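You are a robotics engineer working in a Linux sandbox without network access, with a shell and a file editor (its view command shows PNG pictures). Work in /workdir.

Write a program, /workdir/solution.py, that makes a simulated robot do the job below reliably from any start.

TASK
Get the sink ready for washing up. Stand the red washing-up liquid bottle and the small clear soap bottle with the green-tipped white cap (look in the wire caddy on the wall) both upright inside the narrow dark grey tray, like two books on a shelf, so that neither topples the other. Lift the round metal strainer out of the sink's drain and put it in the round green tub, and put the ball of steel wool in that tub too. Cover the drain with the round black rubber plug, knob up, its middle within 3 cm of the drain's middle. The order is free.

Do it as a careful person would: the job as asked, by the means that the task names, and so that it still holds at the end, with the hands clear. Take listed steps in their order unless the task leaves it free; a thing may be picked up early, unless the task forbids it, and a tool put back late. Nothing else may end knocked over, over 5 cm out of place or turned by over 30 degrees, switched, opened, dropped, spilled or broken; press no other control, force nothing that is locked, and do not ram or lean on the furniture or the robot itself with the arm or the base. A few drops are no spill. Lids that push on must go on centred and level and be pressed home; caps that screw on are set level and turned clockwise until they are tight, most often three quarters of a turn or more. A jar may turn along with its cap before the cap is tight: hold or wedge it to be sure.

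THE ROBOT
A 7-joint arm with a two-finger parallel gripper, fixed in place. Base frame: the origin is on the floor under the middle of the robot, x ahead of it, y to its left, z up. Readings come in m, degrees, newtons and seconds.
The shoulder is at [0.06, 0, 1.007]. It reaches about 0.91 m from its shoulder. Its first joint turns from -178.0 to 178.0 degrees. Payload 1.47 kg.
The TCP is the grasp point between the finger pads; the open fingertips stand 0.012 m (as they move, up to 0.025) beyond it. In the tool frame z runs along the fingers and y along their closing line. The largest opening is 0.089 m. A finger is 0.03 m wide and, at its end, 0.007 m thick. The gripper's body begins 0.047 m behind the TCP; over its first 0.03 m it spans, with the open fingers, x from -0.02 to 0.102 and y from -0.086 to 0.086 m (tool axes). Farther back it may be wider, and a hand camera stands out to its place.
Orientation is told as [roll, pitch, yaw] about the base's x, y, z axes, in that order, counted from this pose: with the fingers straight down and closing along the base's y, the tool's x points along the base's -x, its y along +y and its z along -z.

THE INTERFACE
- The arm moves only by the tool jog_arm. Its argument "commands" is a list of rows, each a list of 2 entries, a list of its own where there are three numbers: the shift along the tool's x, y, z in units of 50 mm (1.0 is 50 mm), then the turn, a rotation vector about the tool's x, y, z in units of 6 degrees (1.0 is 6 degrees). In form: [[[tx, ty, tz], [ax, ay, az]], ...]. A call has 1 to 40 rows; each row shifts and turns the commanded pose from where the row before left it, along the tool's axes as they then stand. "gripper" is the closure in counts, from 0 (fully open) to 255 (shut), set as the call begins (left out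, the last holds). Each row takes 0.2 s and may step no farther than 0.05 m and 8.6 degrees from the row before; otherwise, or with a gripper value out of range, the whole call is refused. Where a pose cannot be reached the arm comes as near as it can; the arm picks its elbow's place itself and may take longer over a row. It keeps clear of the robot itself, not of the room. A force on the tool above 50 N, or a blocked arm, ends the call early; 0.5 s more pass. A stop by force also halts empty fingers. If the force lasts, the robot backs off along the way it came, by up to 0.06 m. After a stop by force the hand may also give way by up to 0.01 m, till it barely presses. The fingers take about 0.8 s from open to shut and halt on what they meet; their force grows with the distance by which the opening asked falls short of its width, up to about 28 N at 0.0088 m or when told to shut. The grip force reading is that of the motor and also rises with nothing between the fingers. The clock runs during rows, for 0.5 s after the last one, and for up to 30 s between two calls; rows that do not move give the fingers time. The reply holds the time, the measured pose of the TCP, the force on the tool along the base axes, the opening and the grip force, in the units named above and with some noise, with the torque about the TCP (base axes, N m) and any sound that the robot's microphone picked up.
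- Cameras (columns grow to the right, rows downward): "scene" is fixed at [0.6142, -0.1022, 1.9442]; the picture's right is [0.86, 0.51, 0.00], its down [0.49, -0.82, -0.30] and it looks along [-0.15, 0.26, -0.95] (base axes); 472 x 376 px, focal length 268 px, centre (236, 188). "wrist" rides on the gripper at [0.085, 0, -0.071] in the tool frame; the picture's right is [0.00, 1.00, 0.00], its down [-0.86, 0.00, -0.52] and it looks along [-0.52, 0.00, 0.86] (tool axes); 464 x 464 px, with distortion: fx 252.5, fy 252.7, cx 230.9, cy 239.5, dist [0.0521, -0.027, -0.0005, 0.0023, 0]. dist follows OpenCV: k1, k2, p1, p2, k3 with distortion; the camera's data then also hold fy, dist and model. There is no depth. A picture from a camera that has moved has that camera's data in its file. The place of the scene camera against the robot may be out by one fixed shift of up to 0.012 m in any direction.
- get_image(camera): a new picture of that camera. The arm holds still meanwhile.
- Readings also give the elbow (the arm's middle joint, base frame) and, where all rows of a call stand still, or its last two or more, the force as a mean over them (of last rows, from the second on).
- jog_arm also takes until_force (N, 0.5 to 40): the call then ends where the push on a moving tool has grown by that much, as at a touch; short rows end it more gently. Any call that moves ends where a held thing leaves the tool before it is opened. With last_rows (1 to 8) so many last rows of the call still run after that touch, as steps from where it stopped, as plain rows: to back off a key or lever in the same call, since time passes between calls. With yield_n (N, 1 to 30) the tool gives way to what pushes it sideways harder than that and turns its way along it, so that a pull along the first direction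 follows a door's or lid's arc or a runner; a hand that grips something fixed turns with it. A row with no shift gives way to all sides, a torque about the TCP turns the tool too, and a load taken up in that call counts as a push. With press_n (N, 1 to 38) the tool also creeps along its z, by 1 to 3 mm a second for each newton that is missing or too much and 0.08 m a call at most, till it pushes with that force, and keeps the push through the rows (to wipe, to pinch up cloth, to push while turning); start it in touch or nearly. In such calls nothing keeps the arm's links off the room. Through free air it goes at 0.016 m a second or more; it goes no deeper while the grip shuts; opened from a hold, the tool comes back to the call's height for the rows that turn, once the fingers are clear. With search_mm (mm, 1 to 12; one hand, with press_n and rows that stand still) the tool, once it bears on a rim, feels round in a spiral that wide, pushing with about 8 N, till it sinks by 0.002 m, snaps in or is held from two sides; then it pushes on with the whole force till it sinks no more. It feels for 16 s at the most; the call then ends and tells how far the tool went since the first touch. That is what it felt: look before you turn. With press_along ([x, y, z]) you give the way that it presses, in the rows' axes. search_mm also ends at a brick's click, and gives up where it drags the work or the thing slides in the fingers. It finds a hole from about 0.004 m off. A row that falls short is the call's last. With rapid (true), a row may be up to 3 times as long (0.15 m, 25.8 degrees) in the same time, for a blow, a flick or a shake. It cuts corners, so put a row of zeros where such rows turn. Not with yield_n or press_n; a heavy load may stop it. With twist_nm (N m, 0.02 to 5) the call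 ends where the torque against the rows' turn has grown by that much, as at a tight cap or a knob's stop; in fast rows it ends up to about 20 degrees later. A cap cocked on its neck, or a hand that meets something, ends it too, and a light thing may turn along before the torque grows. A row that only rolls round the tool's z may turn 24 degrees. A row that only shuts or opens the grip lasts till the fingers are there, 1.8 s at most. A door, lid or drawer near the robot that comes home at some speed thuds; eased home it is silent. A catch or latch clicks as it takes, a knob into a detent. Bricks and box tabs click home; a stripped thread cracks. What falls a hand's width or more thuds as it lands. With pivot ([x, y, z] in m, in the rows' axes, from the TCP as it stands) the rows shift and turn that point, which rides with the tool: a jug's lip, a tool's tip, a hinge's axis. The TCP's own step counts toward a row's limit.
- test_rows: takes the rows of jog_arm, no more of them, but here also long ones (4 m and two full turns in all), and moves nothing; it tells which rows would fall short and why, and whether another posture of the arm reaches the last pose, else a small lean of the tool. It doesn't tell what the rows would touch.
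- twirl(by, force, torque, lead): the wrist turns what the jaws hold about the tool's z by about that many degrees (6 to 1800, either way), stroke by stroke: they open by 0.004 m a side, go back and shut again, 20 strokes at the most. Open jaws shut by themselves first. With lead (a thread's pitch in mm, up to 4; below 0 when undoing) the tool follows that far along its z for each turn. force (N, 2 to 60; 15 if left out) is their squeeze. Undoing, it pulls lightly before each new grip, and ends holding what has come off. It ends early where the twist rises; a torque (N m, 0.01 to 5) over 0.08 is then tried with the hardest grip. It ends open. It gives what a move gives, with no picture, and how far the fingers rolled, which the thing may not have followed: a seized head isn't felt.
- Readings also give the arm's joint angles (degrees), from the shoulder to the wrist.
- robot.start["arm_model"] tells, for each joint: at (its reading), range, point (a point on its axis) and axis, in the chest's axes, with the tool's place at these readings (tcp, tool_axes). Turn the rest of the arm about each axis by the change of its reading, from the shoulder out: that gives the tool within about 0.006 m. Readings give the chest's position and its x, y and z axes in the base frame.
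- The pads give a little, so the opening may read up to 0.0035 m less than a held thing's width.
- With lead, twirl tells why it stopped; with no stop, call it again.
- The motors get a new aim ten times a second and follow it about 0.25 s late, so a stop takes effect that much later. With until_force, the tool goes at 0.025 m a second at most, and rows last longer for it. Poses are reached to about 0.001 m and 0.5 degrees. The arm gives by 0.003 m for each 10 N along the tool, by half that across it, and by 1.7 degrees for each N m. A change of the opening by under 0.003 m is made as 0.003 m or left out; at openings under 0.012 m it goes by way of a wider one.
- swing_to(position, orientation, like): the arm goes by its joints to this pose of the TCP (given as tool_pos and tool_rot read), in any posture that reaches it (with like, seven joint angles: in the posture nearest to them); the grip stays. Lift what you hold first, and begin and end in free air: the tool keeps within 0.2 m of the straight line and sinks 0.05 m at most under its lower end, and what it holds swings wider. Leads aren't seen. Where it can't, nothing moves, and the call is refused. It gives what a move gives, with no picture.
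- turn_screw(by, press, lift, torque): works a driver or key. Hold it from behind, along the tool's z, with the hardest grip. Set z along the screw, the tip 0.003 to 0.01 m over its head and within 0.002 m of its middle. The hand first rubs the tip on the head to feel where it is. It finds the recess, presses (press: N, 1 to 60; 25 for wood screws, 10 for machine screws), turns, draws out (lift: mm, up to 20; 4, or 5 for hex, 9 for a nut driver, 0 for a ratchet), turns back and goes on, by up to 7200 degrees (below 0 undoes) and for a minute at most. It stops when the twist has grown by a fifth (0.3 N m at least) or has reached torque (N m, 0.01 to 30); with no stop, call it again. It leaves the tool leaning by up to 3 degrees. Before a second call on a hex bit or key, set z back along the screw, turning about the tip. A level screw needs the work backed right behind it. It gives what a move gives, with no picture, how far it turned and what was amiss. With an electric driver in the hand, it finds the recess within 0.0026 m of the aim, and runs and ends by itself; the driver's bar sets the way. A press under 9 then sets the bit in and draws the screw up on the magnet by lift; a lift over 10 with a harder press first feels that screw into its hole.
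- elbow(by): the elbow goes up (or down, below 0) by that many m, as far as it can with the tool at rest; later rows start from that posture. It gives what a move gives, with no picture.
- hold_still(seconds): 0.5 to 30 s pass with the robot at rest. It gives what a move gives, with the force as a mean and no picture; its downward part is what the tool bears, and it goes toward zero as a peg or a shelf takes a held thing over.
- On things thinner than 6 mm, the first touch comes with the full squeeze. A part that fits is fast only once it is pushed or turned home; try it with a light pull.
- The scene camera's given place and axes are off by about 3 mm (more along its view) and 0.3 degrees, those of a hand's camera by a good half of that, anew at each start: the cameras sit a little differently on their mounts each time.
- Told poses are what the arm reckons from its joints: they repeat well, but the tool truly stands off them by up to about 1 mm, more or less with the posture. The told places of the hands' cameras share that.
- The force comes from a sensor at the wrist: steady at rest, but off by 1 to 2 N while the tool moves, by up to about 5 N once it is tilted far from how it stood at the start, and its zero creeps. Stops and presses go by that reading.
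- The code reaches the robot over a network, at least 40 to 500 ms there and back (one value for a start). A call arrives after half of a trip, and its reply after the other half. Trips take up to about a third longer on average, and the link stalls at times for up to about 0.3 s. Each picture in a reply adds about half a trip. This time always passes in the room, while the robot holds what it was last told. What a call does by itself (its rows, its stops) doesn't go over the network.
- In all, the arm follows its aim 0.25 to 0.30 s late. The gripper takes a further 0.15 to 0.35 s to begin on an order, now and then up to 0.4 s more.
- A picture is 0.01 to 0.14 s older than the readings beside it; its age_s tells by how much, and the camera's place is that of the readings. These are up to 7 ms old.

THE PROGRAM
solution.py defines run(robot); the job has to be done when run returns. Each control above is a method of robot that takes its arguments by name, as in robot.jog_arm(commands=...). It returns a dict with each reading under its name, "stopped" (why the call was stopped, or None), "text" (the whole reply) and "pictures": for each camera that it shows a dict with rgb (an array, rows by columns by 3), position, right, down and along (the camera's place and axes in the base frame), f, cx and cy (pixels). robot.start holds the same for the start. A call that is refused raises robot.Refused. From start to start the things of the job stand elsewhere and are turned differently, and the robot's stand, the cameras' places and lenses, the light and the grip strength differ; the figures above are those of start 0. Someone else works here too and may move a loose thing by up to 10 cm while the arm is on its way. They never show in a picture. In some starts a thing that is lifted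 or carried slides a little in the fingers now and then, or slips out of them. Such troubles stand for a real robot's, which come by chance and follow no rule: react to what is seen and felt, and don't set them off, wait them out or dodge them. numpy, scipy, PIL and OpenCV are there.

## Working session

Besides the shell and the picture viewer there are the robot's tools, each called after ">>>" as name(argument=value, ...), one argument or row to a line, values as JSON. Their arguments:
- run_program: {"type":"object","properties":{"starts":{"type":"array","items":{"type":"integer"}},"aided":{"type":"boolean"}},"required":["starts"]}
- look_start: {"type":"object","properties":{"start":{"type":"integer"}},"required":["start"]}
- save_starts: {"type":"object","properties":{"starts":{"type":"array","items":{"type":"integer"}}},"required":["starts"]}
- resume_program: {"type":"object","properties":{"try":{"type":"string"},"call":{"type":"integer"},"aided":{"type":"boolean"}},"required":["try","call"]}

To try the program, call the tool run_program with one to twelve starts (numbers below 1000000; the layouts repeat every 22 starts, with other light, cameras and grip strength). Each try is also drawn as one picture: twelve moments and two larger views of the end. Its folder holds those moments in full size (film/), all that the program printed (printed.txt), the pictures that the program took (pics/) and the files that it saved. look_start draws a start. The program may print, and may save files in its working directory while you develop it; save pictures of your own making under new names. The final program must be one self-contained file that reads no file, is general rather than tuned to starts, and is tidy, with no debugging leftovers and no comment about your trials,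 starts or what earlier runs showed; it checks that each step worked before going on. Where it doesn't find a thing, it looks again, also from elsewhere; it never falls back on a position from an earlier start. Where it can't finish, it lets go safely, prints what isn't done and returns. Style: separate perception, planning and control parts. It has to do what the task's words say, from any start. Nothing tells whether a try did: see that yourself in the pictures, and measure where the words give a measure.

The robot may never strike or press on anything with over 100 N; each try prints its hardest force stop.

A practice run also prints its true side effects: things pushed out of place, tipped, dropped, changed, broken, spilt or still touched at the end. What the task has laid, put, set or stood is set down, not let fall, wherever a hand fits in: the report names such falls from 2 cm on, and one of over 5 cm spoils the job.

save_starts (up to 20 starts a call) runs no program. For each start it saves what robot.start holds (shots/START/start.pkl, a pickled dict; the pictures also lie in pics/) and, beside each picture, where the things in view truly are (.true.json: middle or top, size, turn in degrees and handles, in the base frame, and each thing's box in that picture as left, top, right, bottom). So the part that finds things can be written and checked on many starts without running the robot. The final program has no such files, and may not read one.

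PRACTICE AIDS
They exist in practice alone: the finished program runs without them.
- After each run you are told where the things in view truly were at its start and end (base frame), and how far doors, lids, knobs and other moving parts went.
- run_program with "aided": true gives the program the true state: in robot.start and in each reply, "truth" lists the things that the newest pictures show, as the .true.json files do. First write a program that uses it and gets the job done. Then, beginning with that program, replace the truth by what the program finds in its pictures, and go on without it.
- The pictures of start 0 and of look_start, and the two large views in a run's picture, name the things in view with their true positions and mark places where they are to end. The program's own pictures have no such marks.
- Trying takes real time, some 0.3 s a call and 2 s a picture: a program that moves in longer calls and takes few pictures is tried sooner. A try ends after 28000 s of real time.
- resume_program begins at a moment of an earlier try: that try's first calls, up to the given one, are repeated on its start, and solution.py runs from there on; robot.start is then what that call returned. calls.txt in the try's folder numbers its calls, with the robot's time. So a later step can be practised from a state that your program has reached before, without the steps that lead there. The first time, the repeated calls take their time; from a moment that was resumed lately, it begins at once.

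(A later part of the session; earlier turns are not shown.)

```bash
cd /workdir; ls -la . src dev runs; wc -l src/*; cat src/a_model.py
```

```text
.:
total 48
drwxr-xr-x  9 agent agent 4096 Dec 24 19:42 .
drwxr-xr-x 22 root  root  4096 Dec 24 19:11 ..
drwxr-xr-x  2 agent agent 4096 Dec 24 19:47 dev
drwxr-xr-x  2 agent agent 4096 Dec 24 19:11 pics
drwxr-xr-x  5 agent agent 4096 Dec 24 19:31 runs
drwxr-xr-x 42 agent agent 4096 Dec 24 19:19 shots
-rw-r--r--  1 agent agent 8514 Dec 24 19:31 solution.py
drwxr-xr-x  2 agent agent 4096 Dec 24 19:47 src
drwxr-xr-x  3 agent agent 4096 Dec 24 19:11 start0
drwxr-xr-x  2 agent agent 4096 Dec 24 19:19 view

dev:
total 60
drwxr-xr-x 2 agent agent 4096 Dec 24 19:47 .
drwxr-xr-x 9 agent agent 4096 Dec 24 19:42 ..
-rw-r--r-- 1 agent agent 2569 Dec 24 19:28 cam.py
-rw-r--r-- 1 agent agent 1375 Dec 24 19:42 common.py
-rw-r--r-- 1 agent agent 1920 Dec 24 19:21 explib.py
-rw-r--r-- 1 agent agent 1431 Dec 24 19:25 kin.py
-rw-r--r-- 1 agent agent  392 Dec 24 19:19 mont.py
-rw-r--r-- 1 agent agent  615 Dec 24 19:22 mp.py
-rw-r--r-- 1 agent agent  794 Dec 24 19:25 t1.py
-rw-r--r-- 1 agent agent 2055 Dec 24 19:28 t2.py
-rw-r--r-- 1 agent agent 2699 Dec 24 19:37 t3.py
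-rw-r--r-- 1 agent agent  874 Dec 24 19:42 t4.py
-rw-r--r-- 1 agent agent  543 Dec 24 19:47 t5.py
-rw-r--r-- 1 agent agent  759 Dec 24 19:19 tab.py
-rw-r--r-- 1 agent agent  506 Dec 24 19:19 tab2.py

runs:
total 20
drwxr-xr-x 5 agent agent 4096 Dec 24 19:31 .
drwxr-xr-x 9 agent agent 4096 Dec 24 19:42 ..
drwxr-xr-x 4 agent agent 4096 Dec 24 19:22 003_start1
drwxr-xr-x 4 agent agent 4096 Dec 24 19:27 004_start3
drwxr-xr-x 4 agent agent 4096 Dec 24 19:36 005_start1

src:
total 64
drwxr-xr-x 2 agent agent  4096 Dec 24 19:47 .
drwxr-xr-x 9 agent agent  4096 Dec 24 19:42 ..
-rw-r--r-- 1 agent agent  5413 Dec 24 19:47 a_model.py
-rw-r--r-- 1 agent agent 22231 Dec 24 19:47 b_perception.py
-rw-r--r-- 1 agent agent 20982 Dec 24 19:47 c_planning.py
  148 src/a_model.py
  430 src/b_perception.py
  384 src/c_planning.py
  962 total
"""Gets the sink ready for washing up.

Both bottles are stood in the tray, the steel wool and the strainer go into the tub, and the plug
covers the drain. The file has five parts: what the things and the kitchen measure, perception,
planning, control, and the job that ties them together. Lengths are in m, angles in radians.
"""
from dataclasses import dataclass, field, replace
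from itertools import product

import cv2
import numpy as np
from scipy.sparse.csgraph import dijkstra
from scipy.spatial.transform import Rotation

# ======================================================================================
# Shapes and sizes
# ======================================================================================

UP = np.array([0.0, 0.0, 1.0])
DEG = np.pi / 180

COUNTER_Z = 0.82
BASIN_Z = 0.66
DRAIN_Z = 0.654
STRAINER_SEAT_Z = 0.616
CADDY_Z = 0.943
CADDY_RAIL_Z = 1.003
TRAY_FLOOR_Z = COUNTER_Z + 0.004
TUB_FLOOR_Z = COUNTER_Z + 0.005

# Rectangles (x from, x to, y from, y to) about the drain; x runs to the wall, y along it.
SINK_RIM = (-0.270, 0.198, -0.318, 0.318)
BASIN = (-0.237, 0.160, -0.266, 0.266)
BASIN_FLOOR = (-0.19, 0.11, -0.21, 0.21)
WORKTOP = (-0.333, 0.12, -0.93, -0.28)
CADDY = (0.165, 0.255, 0.0, 0.25)


def about_z(angle):
    cos, sin = np.cos(angle), np.sin(angle)
    return np.array([[cos, -sin, 0.0], [sin, cos, 0.0], [0.0, 0.0, 1.0]])


def heading(angle):
    return np.array([np.cos(angle), np.sin(angle), 0.0])


def wrap(angle, period=2 * np.pi):
    return (angle + period / 2) % period - period / 2


def unit(vectors):
    return vectors / np.maximum(np.linalg.norm(vectors, axis=-1, keepdims=True), 1e-12)


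def at_height(point, z):
    return np.array([point[0], point[1], z])


def apart(a, b):
    """The level distance between two points."""
    return float(np.hypot(a[0] - b[0], a[1] - b[1]))


def within(point, rectangle, margin=0.0):
    x0, x1, y0, y1 = rectangle
    return x0 - margin <= point[0] <= x1 + margin and y0 - margin <= point[1] <= y1 + margin


@dataclass(frozen=True)
class Pose:
    """A place and three axes (the columns of `axes`). A thing's place is the middle of its foot."""
    place: np.ndarray
    axes: np.ndarray = field(default_factory=lambda: np.eye(3))

    @classmethod
    def level(cls, x, y, z, yaw=0.0):
        return cls(np.array([x, y, z], float), about_z(yaw))

    @property
    def yaw(self):
        return float(np.arctan2(self.axes[1, 0], self.axes[0, 0]))

    @property
    def tilt(self):
        return float(np.arccos(np.clip(self.axes[2, 2], -1, 1)))

    def outer(self, points):
        return np.asarray(points, float) @ self.axes.T + self.place

    def inner(self, points):
        return (np.asarray(points, float) - self.place) @ self.axes

    def shifted(self, by):
        return Pose(self.place + by, self.axes)

    def inverse(self):
        return Pose(-self.place @ self.axes, self.axes.T)

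    def __matmul__(self, other):
        return Pose(self.outer(other.place), self.axes @ other.axes)


class Shape:
    """A stack of oval sections (height, half length, half width), told apart by a picture cue."""

    def __init__(self, sections, cue, contrast, squareness=2.0):
        self.sections = np.array(sections, float)
        self.cue, self.contrast = cue, contrast
        self.height = self.sections[-1, 0]
        self.half = self.sections[:, 1:].max(axis=0)
        self.is_round = bool(np.allclose(*self.half))
        turn = np.linspace(0, 2 * np.pi, 48, endpoint=False)
        ring = np.stack([np.cos(turn), np.sin(turn)], axis=1)
        ring /= (np.abs(ring) ** squareness).sum(axis=1, keepdims=True) ** (1 / squareness)
        self.rings = np.array([np.c_[ring * [a, b], np.full(len(ring), z)] for z, a, b in sections])
        tangent = (np.roll(ring, -1, axis=0) - np.roll(ring, 1, axis=0)) * self.half
        self.normals = unit(np.c_[tangent[:, 1], -tangent[:, 0]])
        self.points = self.rings.reshape(-1, 3)


SHAPES = {
    "tray": Shape([(0.0, 0.106, 0.032), (0.082, 0.112, 0.0335)], "dark", 0.35, squareness=9),
    "tub": Shape([(0.0, 0.064, 0.064), (0.064, 0.076, 0.076)], "green", 0.12),
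    "plug": Shape([(0.0, 0.058, 0.058), (0.003, 0.058, 0.058)], "dark", 0.35),
    "wool": Shape([(0.003, 0.015, 0.015), (0.015, 0.025, 0.025), (0.027, 0.015, 0.015)],
                  "wiry", 0.25),
    "strainer": Shape([(0.0, 0.033, 0.033), (0.025, 0.0485, 0.0485)], "ungreen", 0.12),
    "red": Shape([(0.0, 0.036, 0.022), (0.008, 0.039, 0.025), (0.15, 0.039, 0.025),
                  (0.168, 0.034, 0.022), (0.184, 0.016, 0.015)], "red", 0.16, squareness=2.6),
    "soap": Shape([(0.0, 0.033, 0.019), (0.005, 0.035, 0.021), (0.066, 0.035, 0.021),
                   (0.085, 0.019, 0.017)], "grey", 0.05, squareness=2.3),
}
RED_CAP = Shape([(0.187, 0.0155, 0.0155), (0.206, 0.0155, 0.0155)], "white", 0.3)
SOAP_CAP = Shape([(0.088, 0.019, 0.019), (0.1, 0.017, 0.017), (0.113, 0.0115, 0.0115),
                  (0.122, 0.007, 0.007), (0.125, 0.002, 0.002)], "white", 0.3)
SOAP_TIP = Shape([(0.113, 0.0112, 0.0112), (0.118, 0.0098, 0.0098), (0.122, 0.0068, 0.0068),
                  (0.125, 0.002, 0.002)], "green", 0.15)
CAPS = {"red": RED_CAP, "soap": SOAP_CAP}

FULL_OPENING = 0.089


def fingertip(opening):
    """How far the fingertips stand beyond the TCP; they advance as the grip closes."""
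    return 0.025 - 0.012 * (opening / FULL_OPENING) ** 3
```

```bash
cd /workdir; cat src/b_perception.py
```

```text
# ======================================================================================
# Perception
# ======================================================================================

def blur(image, sigma):
    return cv2.GaussianBlur(image, (0, 0), sigma)


def lookup(image, pixels):
    """Bilinear values of an image at pixels of any array shape; NaN outside it."""
    flat = np.asarray(pixels, np.float32).reshape(-1, 2)
    rows = -(-len(flat) // 1024)
    grid = np.resize(flat, (max(rows, 1), 1024, 2)) if len(flat) else np.zeros((1, 1, 2), np.float32)
    values = cv2.remap(image, grid, None, cv2.INTER_LINEAR, borderMode=cv2.BORDER_CONSTANT,
                       borderValue=np.nan)
    return values.ravel()[:len(flat)].reshape(np.shape(pixels)[:-1])


class View:
    """A picture with its camera; parts that the hand or other things cover can be hidden."""

    def __init__(self, picture):
        self.rgb = np.asarray(picture["rgb"], np.float32)
        self.eye = np.array(picture["position"], float)
        self.axes = Rotation.from_matrix(
            np.array([picture["right"], picture["down"], picture["along"]]).T).as_matrix()
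        self.focal = np.array([picture["f"], picture.get("fy", picture["f"])], float)
        self.centre = np.array([picture["cx"], picture["cy"]], float)
        self.distortion = np.array(picture.get("dist", np.zeros(5)), float)
        self.hidden = np.zeros(self.rgb.shape[:2], np.uint8)
        self._cues = {}

    def project(self, points):
        seen = (np.asarray(points, float) - self.eye) @ self.axes
        depth = np.maximum(seen[..., 2], 1e-3)
        x, y = seen[..., 0] / depth, seen[..., 1] / depth
        k1, k2, p1, p2, k3 = self.distortion
        r = np.minimum(x * x + y * y, 2.0)
        gain = 1 + r * (k1 + r * (k2 + r * k3))
        xc, yc = np.clip(x, -1.5, 1.5), np.clip(y, -1.5, 1.5)
        bent = np.stack([x * gain + 2 * p1 * xc * yc + p2 * (r + 2 * xc * xc),
                         y * gain + p1 * (r + 2 * yc * yc) + 2 * p2 * xc * yc], axis=-1)
        return np.clip(bent * self.focal + self.centre, -8000, 8000)

    def ray(self, pixel):
        matrix = np.array([[self.focal[0], 0, self.centre[0]], [0, self.focal[1], self.centre[1]],
                           [0, 0, 1]])
        x, y = cv2.undistortPoints(np.array([[pixel]], float), matrix, self.distortion).ravel()
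        return unit(self.axes @ [x, y, 1.0])

    def on_level(self, pixel, z):
        ray = self.ray(pixel)
        return self.eye + ray * (z - self.eye[2]) / min(ray[2], -1e-3)

    def pixel_size(self, point):
        return max(float((point - self.eye) @ self.axes[:, 2]), 0.02) / self.focal[0]

    def hide(self, points, margin=3):
        hull = cv2.convexHull(np.round(self.project(points)).astype(np.int32))
        cv2.fillConvexPoly(self.hidden, hull, 1)
        cv2.polylines(self.hidden, [hull], True, 1, 2 * margin)

    def hide_hand(self, tool, opening):
        gap, tip = opening / 2, fingertip(opening)
        for side in (-1, 1):
            finger = [(gap, tip), (gap + 0.008, tip), (gap, tip - 0.045), (gap + 0.016, tip - 0.045)]
            links = [(gap, tip - 0.035), (gap + 0.022, tip - 0.035), (0.01, -0.055),
                     (gap / 2 + 0.064, -0.048)]
            for corners, half in ((finger, 0.016), (links, 0.02)):
                self.hide(tool.outer([(x, side * y, z) for y, z in corners for x in (-half, half)]))
        self.hide(tool.outer(list(product((-0.03, 0.023), (-0.05, 0.05), (-0.046, -0.07)))))

    def without(self, points):
        """The same view, with one more body hidden."""
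        other = object.__new__(View)
        other.__dict__.update(self.__dict__, hidden=self.hidden.copy())
        other.hide(points, margin=2)
        return other

    def cue(self, name):
        """An image that is high on things of one look, and NaN where the view is hidden."""
        if name not in self._cues:
            self._cues[name] = self._make_cue(name).astype(np.float32)
        return np.where(self.hidden > 0, np.float32(np.nan), self._cues[name])

    def _make_cue(self, name):
        r, g, b = np.moveaxis(blur(self.rgb, 0.6) + 6, -1, 0)
        grey = np.log((r + g + b) / 3)
        if name == "wiry":
            rough = np.sqrt(blur((grey - blur(grey, 2.0)) ** 2, 1.5))
            return 3 * rough - blur(grey, 1.2)
        return {"grey": lambda: grey,
                "dark": lambda: -grey,
                "white": lambda: np.log(np.minimum(np.minimum(r, g), b)),
                "red": lambda: (r - np.maximum(g, b)) / (r + g),
                "green": lambda: (g - r) / (r + g),
                "ungreen": lambda: (r - g) / (r + g)}[name]()

    def plan(self, name, frame, rectangle, z, step):
        """A cue as seen from straight above on one level, indexed [y, x] in the frame's axes."""
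        x, y = np.meshgrid(np.arange(rectangle[0], rectangle[1], step),
                           np.arange(rectangle[2], rectangle[3], step))
        points = frame.outer(np.stack([x, y, np.full_like(x, z - frame.place[2])], axis=-1))
        return lookup(self.cue(name), self.project(points))


@dataclass(frozen=True)
class Sighting:
    pose: Pose
    support: float      # share of the visible outline that lies on a fitting edge
    visible: float      # share of the outline that is in view

    @property
    def merit(self):
        return self.support * min(1.0, 0.4 + self.visible)


def outline(view, shape, pose, count=90):
    """Points of a shape's outline in a view (in the shape's frame) and their outward normals."""
    pixels = view.project(pose.outer(shape.points))
    corners = cv2.convexHull(pixels.astype(np.float32), returnPoints=False).ravel()
    corners = np.append(corners, corners[0])
    sides = np.diff(pixels[corners], axis=0)
    run = np.concatenate([[0], np.cumsum(np.linalg.norm(sides, axis=1))])
    stations = (np.arange(count) + 0.5) * run[-1] / count
    side = np.clip(np.searchsorted(run, stations) - 1, 0, len(sides) - 1)
    share = (stations - run[side]) / np.maximum(run[side + 1] - run[side], 1e-9)
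    a, b = shape.points[corners[side]], shape.points[corners[side + 1]]
    depth_a, depth_b = ((pose.outer(p) - view.eye) @ view.axes[:, 2] for p in (a, b))
    share = share * depth_a / (share * depth_a + (1 - share) * depth_b + 1e-12)
    normals = unit(np.c_[sides[side, 1], -sides[side, 0]])
    inward = np.sum((pixels[corners[side]] - pixels.mean(axis=0)) * normals, axis=1) < 0
    return a + share[:, None] * (b - a), np.where(inward[:, None], -normals, normals)


def nearest_edges(image, pixels, normals, reach, contrast, either_way=False):
    """Along each normal, where the cue falls best: the offsets, the drops, and what is in view."""
    offsets = np.arange(-np.ceil(reach) - 1.5, np.ceil(reach) + 1.75, 0.5)
    profile = lookup(image, pixels[:, None] + offsets[None, :, None] * normals[:, None])
    drop = profile[:, :-6] - profile[:, 6:]
    drop = np.abs(drop) if either_way else drop
    offsets = offsets[3:-3]
    visible = np.isfinite(drop[:, len(offsets) // 2])
    drop = np.nan_to_num(drop)
    best = np.argmax(np.minimum(drop, 2 * contrast + 0.2 * drop)
                     * (1 - 0.4 * (offsets / offsets[-1]) ** 2), axis=1)
    best = np.clip(best, 1, len(offsets) - 2)
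    before, peak, after = (drop[np.arange(len(drop)), best + k] for k in (-1, 0, 1))
    fine = np.clip(0.5 * (before - after) / np.minimum(before - 2 * peak + after, -1e-6), -1, 1)
    return offsets[best] + 0.5 * fine, peak, visible


def nudged(pose, change, pivot):
    """A pose turned about a point of its own by change[3:], then shifted by change[:3]."""
    turn = Rotation.from_rotvec(change[3:]).as_matrix()
    centre = pose.outer(pivot)
    return Pose(centre + turn @ (pose.place - centre) + change[:3], turn @ pose.axes)


STANDING = np.array([0.03, 0.03, 0, 0, 0, 0.5])


def fit_edges(parts, pose, freedom=STANDING, reaches=(0.014, 0.008, 0.004, 0.002, 0.002),
              pivot=(0, 0, 0)):
    """Moves a pose until the model's lines lie on the pictures' edges.

    Each part is (view, cue, contrast, lines, either_way); lines(view, pose) gives points in the
    model's frame and their normals in the picture. `freedom` holds the expected spread of the
    shift and of the turn; 0 keeps one fixed.
    """
    free = np.flatnonzero(freedom)
    moved = np.zeros(len(free))
    images = [view.cue(cue) for view, cue, *_ in parts]
    support = visible = 0.0
    for reach in reaches:
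        slopes, misses, weights, seen, scales = [], [], [], [], []
        for image, (view, _, contrast, lines, either_way) in zip(images, parts):
            points, normals = lines(view, pose)
            pixels = view.project(pose.outer(points))
            span = np.clip(reach / view.pixel_size(pose.outer(points.mean(axis=0))), 2.5, 30)
            miss, drop, in_view = nearest_edges(image, pixels, normals, span, contrast, either_way)
            slopes.append(np.stack([
                np.sum((view.project(nudged(pose, 1e-4 * np.eye(6)[k], pivot).outer(points))
                        - pixels) * normals, axis=1) / 1e-4 for k in free], axis=1))
            misses.append(miss)
            weights.append(np.clip(2 * drop / contrast - 0.7, 0, 1) * in_view)
            seen.append(in_view)
            scales.append(np.full(len(miss), max(0.25 * span, 0.8)))
        slope, miss, weight, seen, scale = map(np.concatenate, (slopes, misses, weights, seen, scales))
        prior, change = np.diag(9 / freedom[free] ** 2), np.zeros(len(free))
        for _ in range(5):
            trust = weight / (1 + ((miss - slope @ change) / scale) ** 2) ** 2
            change = np.linalg.solve(slope.T @ (slope * trust[:, None]) + prior,
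                                     slope.T @ (trust * miss) - prior @ moved)
        moved += change
        step = np.zeros(6)
        step[free] = change
        pose = nudged(pose, step, pivot)
        on_edge = weight * (np.abs(miss - slope @ change) < 1.8)
        support, visible = on_edge.sum() / max(seen.sum(), 1), seen.mean()
    return Sighting(pose, float(support), float(visible))


def shape_parts(views, shape):
    return [(view, shape.cue, shape.contrast, lambda v, p: outline(v, shape, p), False)
            for view in views]


def likely_poses(view, shape, room, rectangle, z, count=3):
    """The best places in a rectangle for a shape that stands at height z, from a coarse search."""
    step, pad = 0.004, 0.3
    area = np.array(rectangle) + [-pad, pad, -pad, pad]
    plan = view.plan(shape.cue, room, area, z, step)
    eye = room.inner(view.eye)
    grid = 0.005 if shape.half[0] < 0.03 else 0.008
    spots = np.stack(np.meshgrid(np.arange(rectangle[0], rectangle[1], grid),
                                 np.arange(rectangle[2], rectangle[3], grid)), axis=-1).reshape(-1, 2)
    zoom = (eye[2] - z) / np.maximum(eye[2] - z - shape.sections[:, 0], 0.03)
    turns = 1 if shape.is_round else int(np.pi * shape.half[0] / 0.015)
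    found = []
    for yaw in np.arange(turns) * np.pi / turns:
        rings = (shape.rings[:, ::2] @ about_z(yaw).T)[..., :2]
        normals = shape.normals[::2] @ about_z(yaw)[:2, :2].T
        shadows = eye[:2] + (spots[:, None, None] + rings - eye[:2]) * zoom[:, None, None]
        outermost = np.argmax(np.sum(shadows * normals, axis=-1), axis=1)
        rim = np.take_along_axis(shadows, outermost[:, None, :, None], axis=1)[:, 0]
        inside, outside = (lookup(plan, (rim + d * normals - area[::2]) / step) for d in (-0.008, 0.008))
        drop = np.clip((inside - outside) / shape.contrast, -1.5, 1.5)
        score = np.nansum(drop, axis=1) / np.maximum(np.isfinite(drop).sum(axis=1), 0.7 * len(normals))
        found += [(score[k], spots[k], yaw) for k in np.argsort(-score)[:60]]
    chosen = []
    for score, spot, yaw in sorted(found, key=lambda item: -item[0]):
        if score > 0.3 and len(chosen) < count and all(apart(spot, s) > 0.025 for s, _ in chosen):
            chosen.append((spot, yaw))
    return [room @ Pose.level(*spot, z, yaw) for spot, yaw in chosen]


def sink_lines():
    """Points and normals of the sink's rim and the counter's front edge, about the drain."""
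    x0, x1, y0, y1 = SINK_RIM
    edges = [((x0, y0), (x0, y1)), ((x1, y0), (x1, 0.1)), ((x0, y0), (x1, y0)), ((x0, y1), (x1, y1)),
             ((WORKTOP[0], -0.6), (WORKTOP[0], 0.4))]
    points, normals = [], []
    for a, b in np.array(edges):
        along = np.linspace(a, b, int(np.linalg.norm(b - a) / 0.012))[1:-1]
        points.append(np.c_[along, np.full(len(along), COUNTER_Z + 0.001)])
        normals.append(np.tile(unit(np.array([(b - a)[1], (a - b)[0], 0])), (len(along), 1)))
    return np.vstack(points), np.vstack(normals)


def fit_room(views, room, reaches):
    points, normals = sink_lines()

    def lines(view, pose):
        tangent = (view.project(pose.outer(points + 0.002 * np.cross(UP, normals)))
                   - view.project(pose.outer(points)))
        return points, unit(np.c_[tangent[:, 1], -tangent[:, 0]])

    return fit_edges([(view, "grey", 0.12, lines, True) for view in views], room, reaches=reaches)


def find_room(view):
    """The kitchen's frame (under the drain, x to the wall), from the sink's edges in one view."""
    step, area = 0.005, (-0.9, 1.7, -1.5, 1.5)
    plan = view.plan("grey", Pose(np.zeros(3)), area, COUNTER_Z, step)
    gy, gx = np.gradient(blur(plan, 0.8))
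    slope = np.nan_to_num(gx + 1j * gy)
    grain = slope ** 2 / (np.abs(slope) ** 2 + 0.03 ** 2)
    spectrum = np.fft.fft2(blur(grain.real, 1.0) + 1j * blur(grain.imag, 1.0))
    points, normals = sink_lines()
    turn = np.linspace(0, 2 * np.pi, 120, endpoint=False)
    ring = np.c_[np.cos(turn), np.sin(turn)]
    ring /= (np.abs(ring) ** 6).sum(axis=1, keepdims=True) ** (1 / 6)
    middle, half = np.reshape(BASIN, (2, 2)).mean(axis=1), np.diff(np.reshape(BASIN, (2, 2))).ravel() / 2
    points = np.vstack([points[:, :2], middle + ring * half])
    normals = np.vstack([normals[:, :2], unit(ring ** 5 / half)])
    found = []
    for yaw in np.arange(-100, 101, 2) * DEG:
        cells = np.round(points @ about_z(yaw)[:2, :2].T / step).astype(int)
        pattern = np.zeros(plan.shape, complex)
        np.add.at(pattern, (cells[:, 1], cells[:, 0]), (normals @ [1, 1j] * np.exp(1j * yaw)) ** 2)
        score = np.fft.ifft2(spectrum * np.conj(np.fft.fft2(pattern))).real / len(points)
        row, column = np.unravel_index(np.argmax(score), score.shape)
        found.append((score[row, column], area[0] + column * step, area[2] + row * step, yaw))
    _, x, y, yaw = max(found)
    return fit_room([view], Pose.level(x, y, 0, yaw), (0.01, 0.006, 0.004))


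def solidity(view, shape, pose):
    """How evenly the cue fills an outline, times how free of it the surroundings are."""
    points, normals = outline(view, shape, pose, 48)
    rim = view.project(pose.outer(points))
    middle, image = rim.mean(axis=0), view.cue(shape.cue)
    pixel = view.pixel_size(pose.place)
    inside = lookup(image, [middle + share * (rim - middle) for share in (0.3, 0.55, 0.8)])
    outside = lookup(image, [rim + normals * (2 + gap / pixel) for gap in (0.004, 0.011, 0.018)])
    inside, outside = inside[np.isfinite(inside)], outside[np.isfinite(outside)]
    if min(len(inside), len(outside)) < 12:
        return 0.0
    high, low = np.median(inside), np.median(outside)
    split = low + min(0.5 * (high - low), 1.2 * shape.contrast)
    return float(np.clip((high - low) / shape.contrast, 0, 1)
                 * np.mean(inside > split) * np.mean(outside < split))


def fit_shape(view, shape, pose):
    """Fits a standing shape near a pose; the merit also tells how well its inside looks right."""
    sighting = fit_edges(shape_parts([view], shape), pose)
    return replace(sighting, support=sighting.support * solidity(view, shape, sighting.pose) ** 0.7)


def fit_red(view, pose, freedom=STANDING, reaches=(0.012, 0.006, 0.003, 0.002, 0.002)):
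    """Fits the red bottle's body and its white cap together."""
    sighting = Sighting(pose, 0.0, 0.0)
    for stage in (reaches[:2], reaches[2:]):
        body = view.without(sighting.pose.outer(RED_CAP.points * [1.2, 1.2, 1]))
        parts = shape_parts([body], SHAPES["red"]) + [(
            view, "white", RED_CAP.contrast, lambda v, p: outline(v, RED_CAP, p, 36), False)]
        sighting = fit_edges(parts, sighting.pose, freedom, stage, pivot=(0, 0, 0.196))
    return sighting


def find_red(view, room, rectangle, z):
    """Sightings of the red bottle standing at height z, each tried at several turns."""
    return [fit_red(view, Pose(pose.place, about_z(turn) @ pose.axes))
            for pose in likely_poses(view, SHAPES["red"], room, rectangle, z, count=2)
            for turn in np.arange(3) * np.pi / 3]


def green_spots(view):
    """Middles and radii (pixels) of the compact green spots in a view."""
    green = np.nan_to_num(view.cue("green")) > 0.17
    green = cv2.morphologyEx(green.astype(np.uint8), cv2.MORPH_OPEN, np.ones((3, 3), np.uint8))
    spots = []
    for contour in cv2.findContours(green, cv2.RETR_EXTERNAL, cv2.CHAIN_APPROX_NONE)[0]:
        middle, radius = cv2.minEnclosingCircle(contour)
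        if radius > 2 and cv2.contourArea(contour) > 0.4 * np.pi * radius ** 2:
            spots.append((np.array(middle), radius))
    return spots


def find_soap(view, room, rectangle, z):
    """Sightings of the soap bottle standing at height z, by its green tip on a white cap."""
    sightings = []
    for middle, radius in green_spots(view):
        tip = view.on_level(middle, z + 0.117)
        if within(room.inner(tip), rectangle, 0.02) and 0.007 < radius * view.pixel_size(tip) < 0.016:
            sighting = fit_edges(shape_parts([view], SOAP_TIP), Pose(at_height(tip, z)),
                                 STANDING * [1, 1, 0, 0, 0, 0], (0.004, 0.002, 0.002))
            collar = sighting.pose.outer(SOAP_CAP.rings[1] * [0.95, 0.95, 1])
            collar = view.project(collar[np.argsort(np.linalg.norm(collar - view.eye, axis=1))[:12]])
            tint = np.abs(lookup(view.cue("green"), collar)) + np.maximum(lookup(view.cue("red"), collar), 0)
            sightings.append(replace(sighting, support=sighting.support * np.mean(~(tint > 0.15))))
    return sightings


def soap_yaw_scores(views, place, yaws):
    """How well the clear bottle's faint outline shows in the views at each turn."""
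    scores = np.zeros(len(yaws))
    for view in views:
        view = view.without(Pose(place).outer(SOAP_CAP.points))
        grey = view.cue("grey")
        for k, yaw in enumerate(yaws):
            pose = Pose(place, about_z(yaw))
            points, normals = outline(view, SHAPES["soap"], pose)
            pixels = view.project(pose.outer(points))
            along = normals[:, ::-1] * [1, -1]
            across, lengthwise = (
                np.stack([lookup(grey, pixels + (d + 1) * way) - lookup(grey, pixels + (d - 1) * way)
                          for d in (-1.5, 0, 1.5)]) for way in (normals, along))
            grain = (across ** 2 - lengthwise ** 2) / (across ** 2 + lengthwise ** 2 + 0.05 ** 2)
            if np.isfinite(grain).any():
                scores[k] += np.nanmean(grain)
    return scores / len(views)


def find_rings(view, guess, radii, reach):
    """The common middle of shiny rings on the level of `guess`, and how clearly they show."""
    step, half = 0.001, reach + radii[1] + 0.012
    frame = Pose(at_height(guess, 0))
    plan = view.plan("grey", frame, (-half, half, -half, half), guess[2], step)
    turn = np.linspace(0, 2 * np.pi, 36, endpoint=False)
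    ways = np.c_[np.cos(turn), np.sin(turn)]
    middle = np.zeros(2)
    for grid, span in ((0.003, reach), (0.001, 0.005)):
        gy, gx = np.gradient(blur(plan, 0.5 + 0.3 * grid / step))
        grain = (gx + 1j * gy) ** 2 / (gx ** 2 + gy ** 2 + 0.02 ** 2)
        ticks = np.arange(-span, span + grid / 2, grid)
        middles = middle + np.stack(np.meshgrid(ticks, ticks), axis=-1).reshape(-1, 2)
        cells = (middles[:, None, None] + np.arange(*radii, 0.7 * grid)[:, None, None] * ways + half) / step
        radial = (lookup(grain.real.astype(np.float32), cells) * np.cos(2 * turn)
                  + lookup(grain.imag.astype(np.float32), cells) * np.sin(2 * turn))
        share = np.nansum(radial, axis=2) / np.maximum(np.isfinite(radial).sum(axis=2), 26)
        scores = np.mean(np.maximum(share, 0) ** 4, axis=1) ** 0.25
        middle = middles[np.argmax(scores)]
    return guess + [*middle, 0], float(scores.max())


def mesh_share(view, middle):
    """The share of a small level disc that shows the strainer's fine pattern of holes."""
    plan = view.plan("grey", Pose(at_height(middle, 0)), (-0.024, 0.024, -0.024, 0.024), middle[2], 0.001)
    if np.isfinite(plan).mean() < 0.4:
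        return 0.0
    filled = np.where(np.isfinite(plan), plan, np.nanmedian(plan))
    rough = np.sqrt(blur((filled - blur(filled, 2.0)) ** 2, 2.5))
    return float(np.mean(rough[np.isfinite(plan)] > 0.04))


def find_strainer(view, room, rectangle, z):
    """The sighting of the strainer with its foot at height z, by its round flange and its mesh."""
    x0, x1, y0, y1 = rectangle
    guess = room.outer([(x0 + x1) / 2, (y0 + y1) / 2, z + 0.025])
    middle, clarity = find_rings(view, guess, (0.040, 0.051), max(x1 - x0, y1 - y0) / 2)
    support = min(1.0, clarity / 0.75) * min(1.0, mesh_share(view, at_height(middle, z + 0.003)) / 0.6)
    return [Sighting(Pose(at_height(middle, z)), support, 1.0)]


def find_thing(view, name, room, rectangle, z):
    """The best sighting of a thing that stands at height z within a rectangle, or None."""
    finders = {"red": find_red, "soap": find_soap, "strainer": find_strainer}
    if name in finders:
        sightings = finders[name](view, room, rectangle, z)
    else:
        shape = SHAPES[name]
        if name == "wool" and z == TUB_FLOOR_Z:
            shape = Shape(shape.sections, "ungreen", SHAPES["tub"].contrast)
        sightings = [fit_shape(view, shape, pose) for pose in likely_poses(view, shape, room, rectangle, z)]
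    return max(sightings, key=lambda sighting: sighting.merit, default=None)
```

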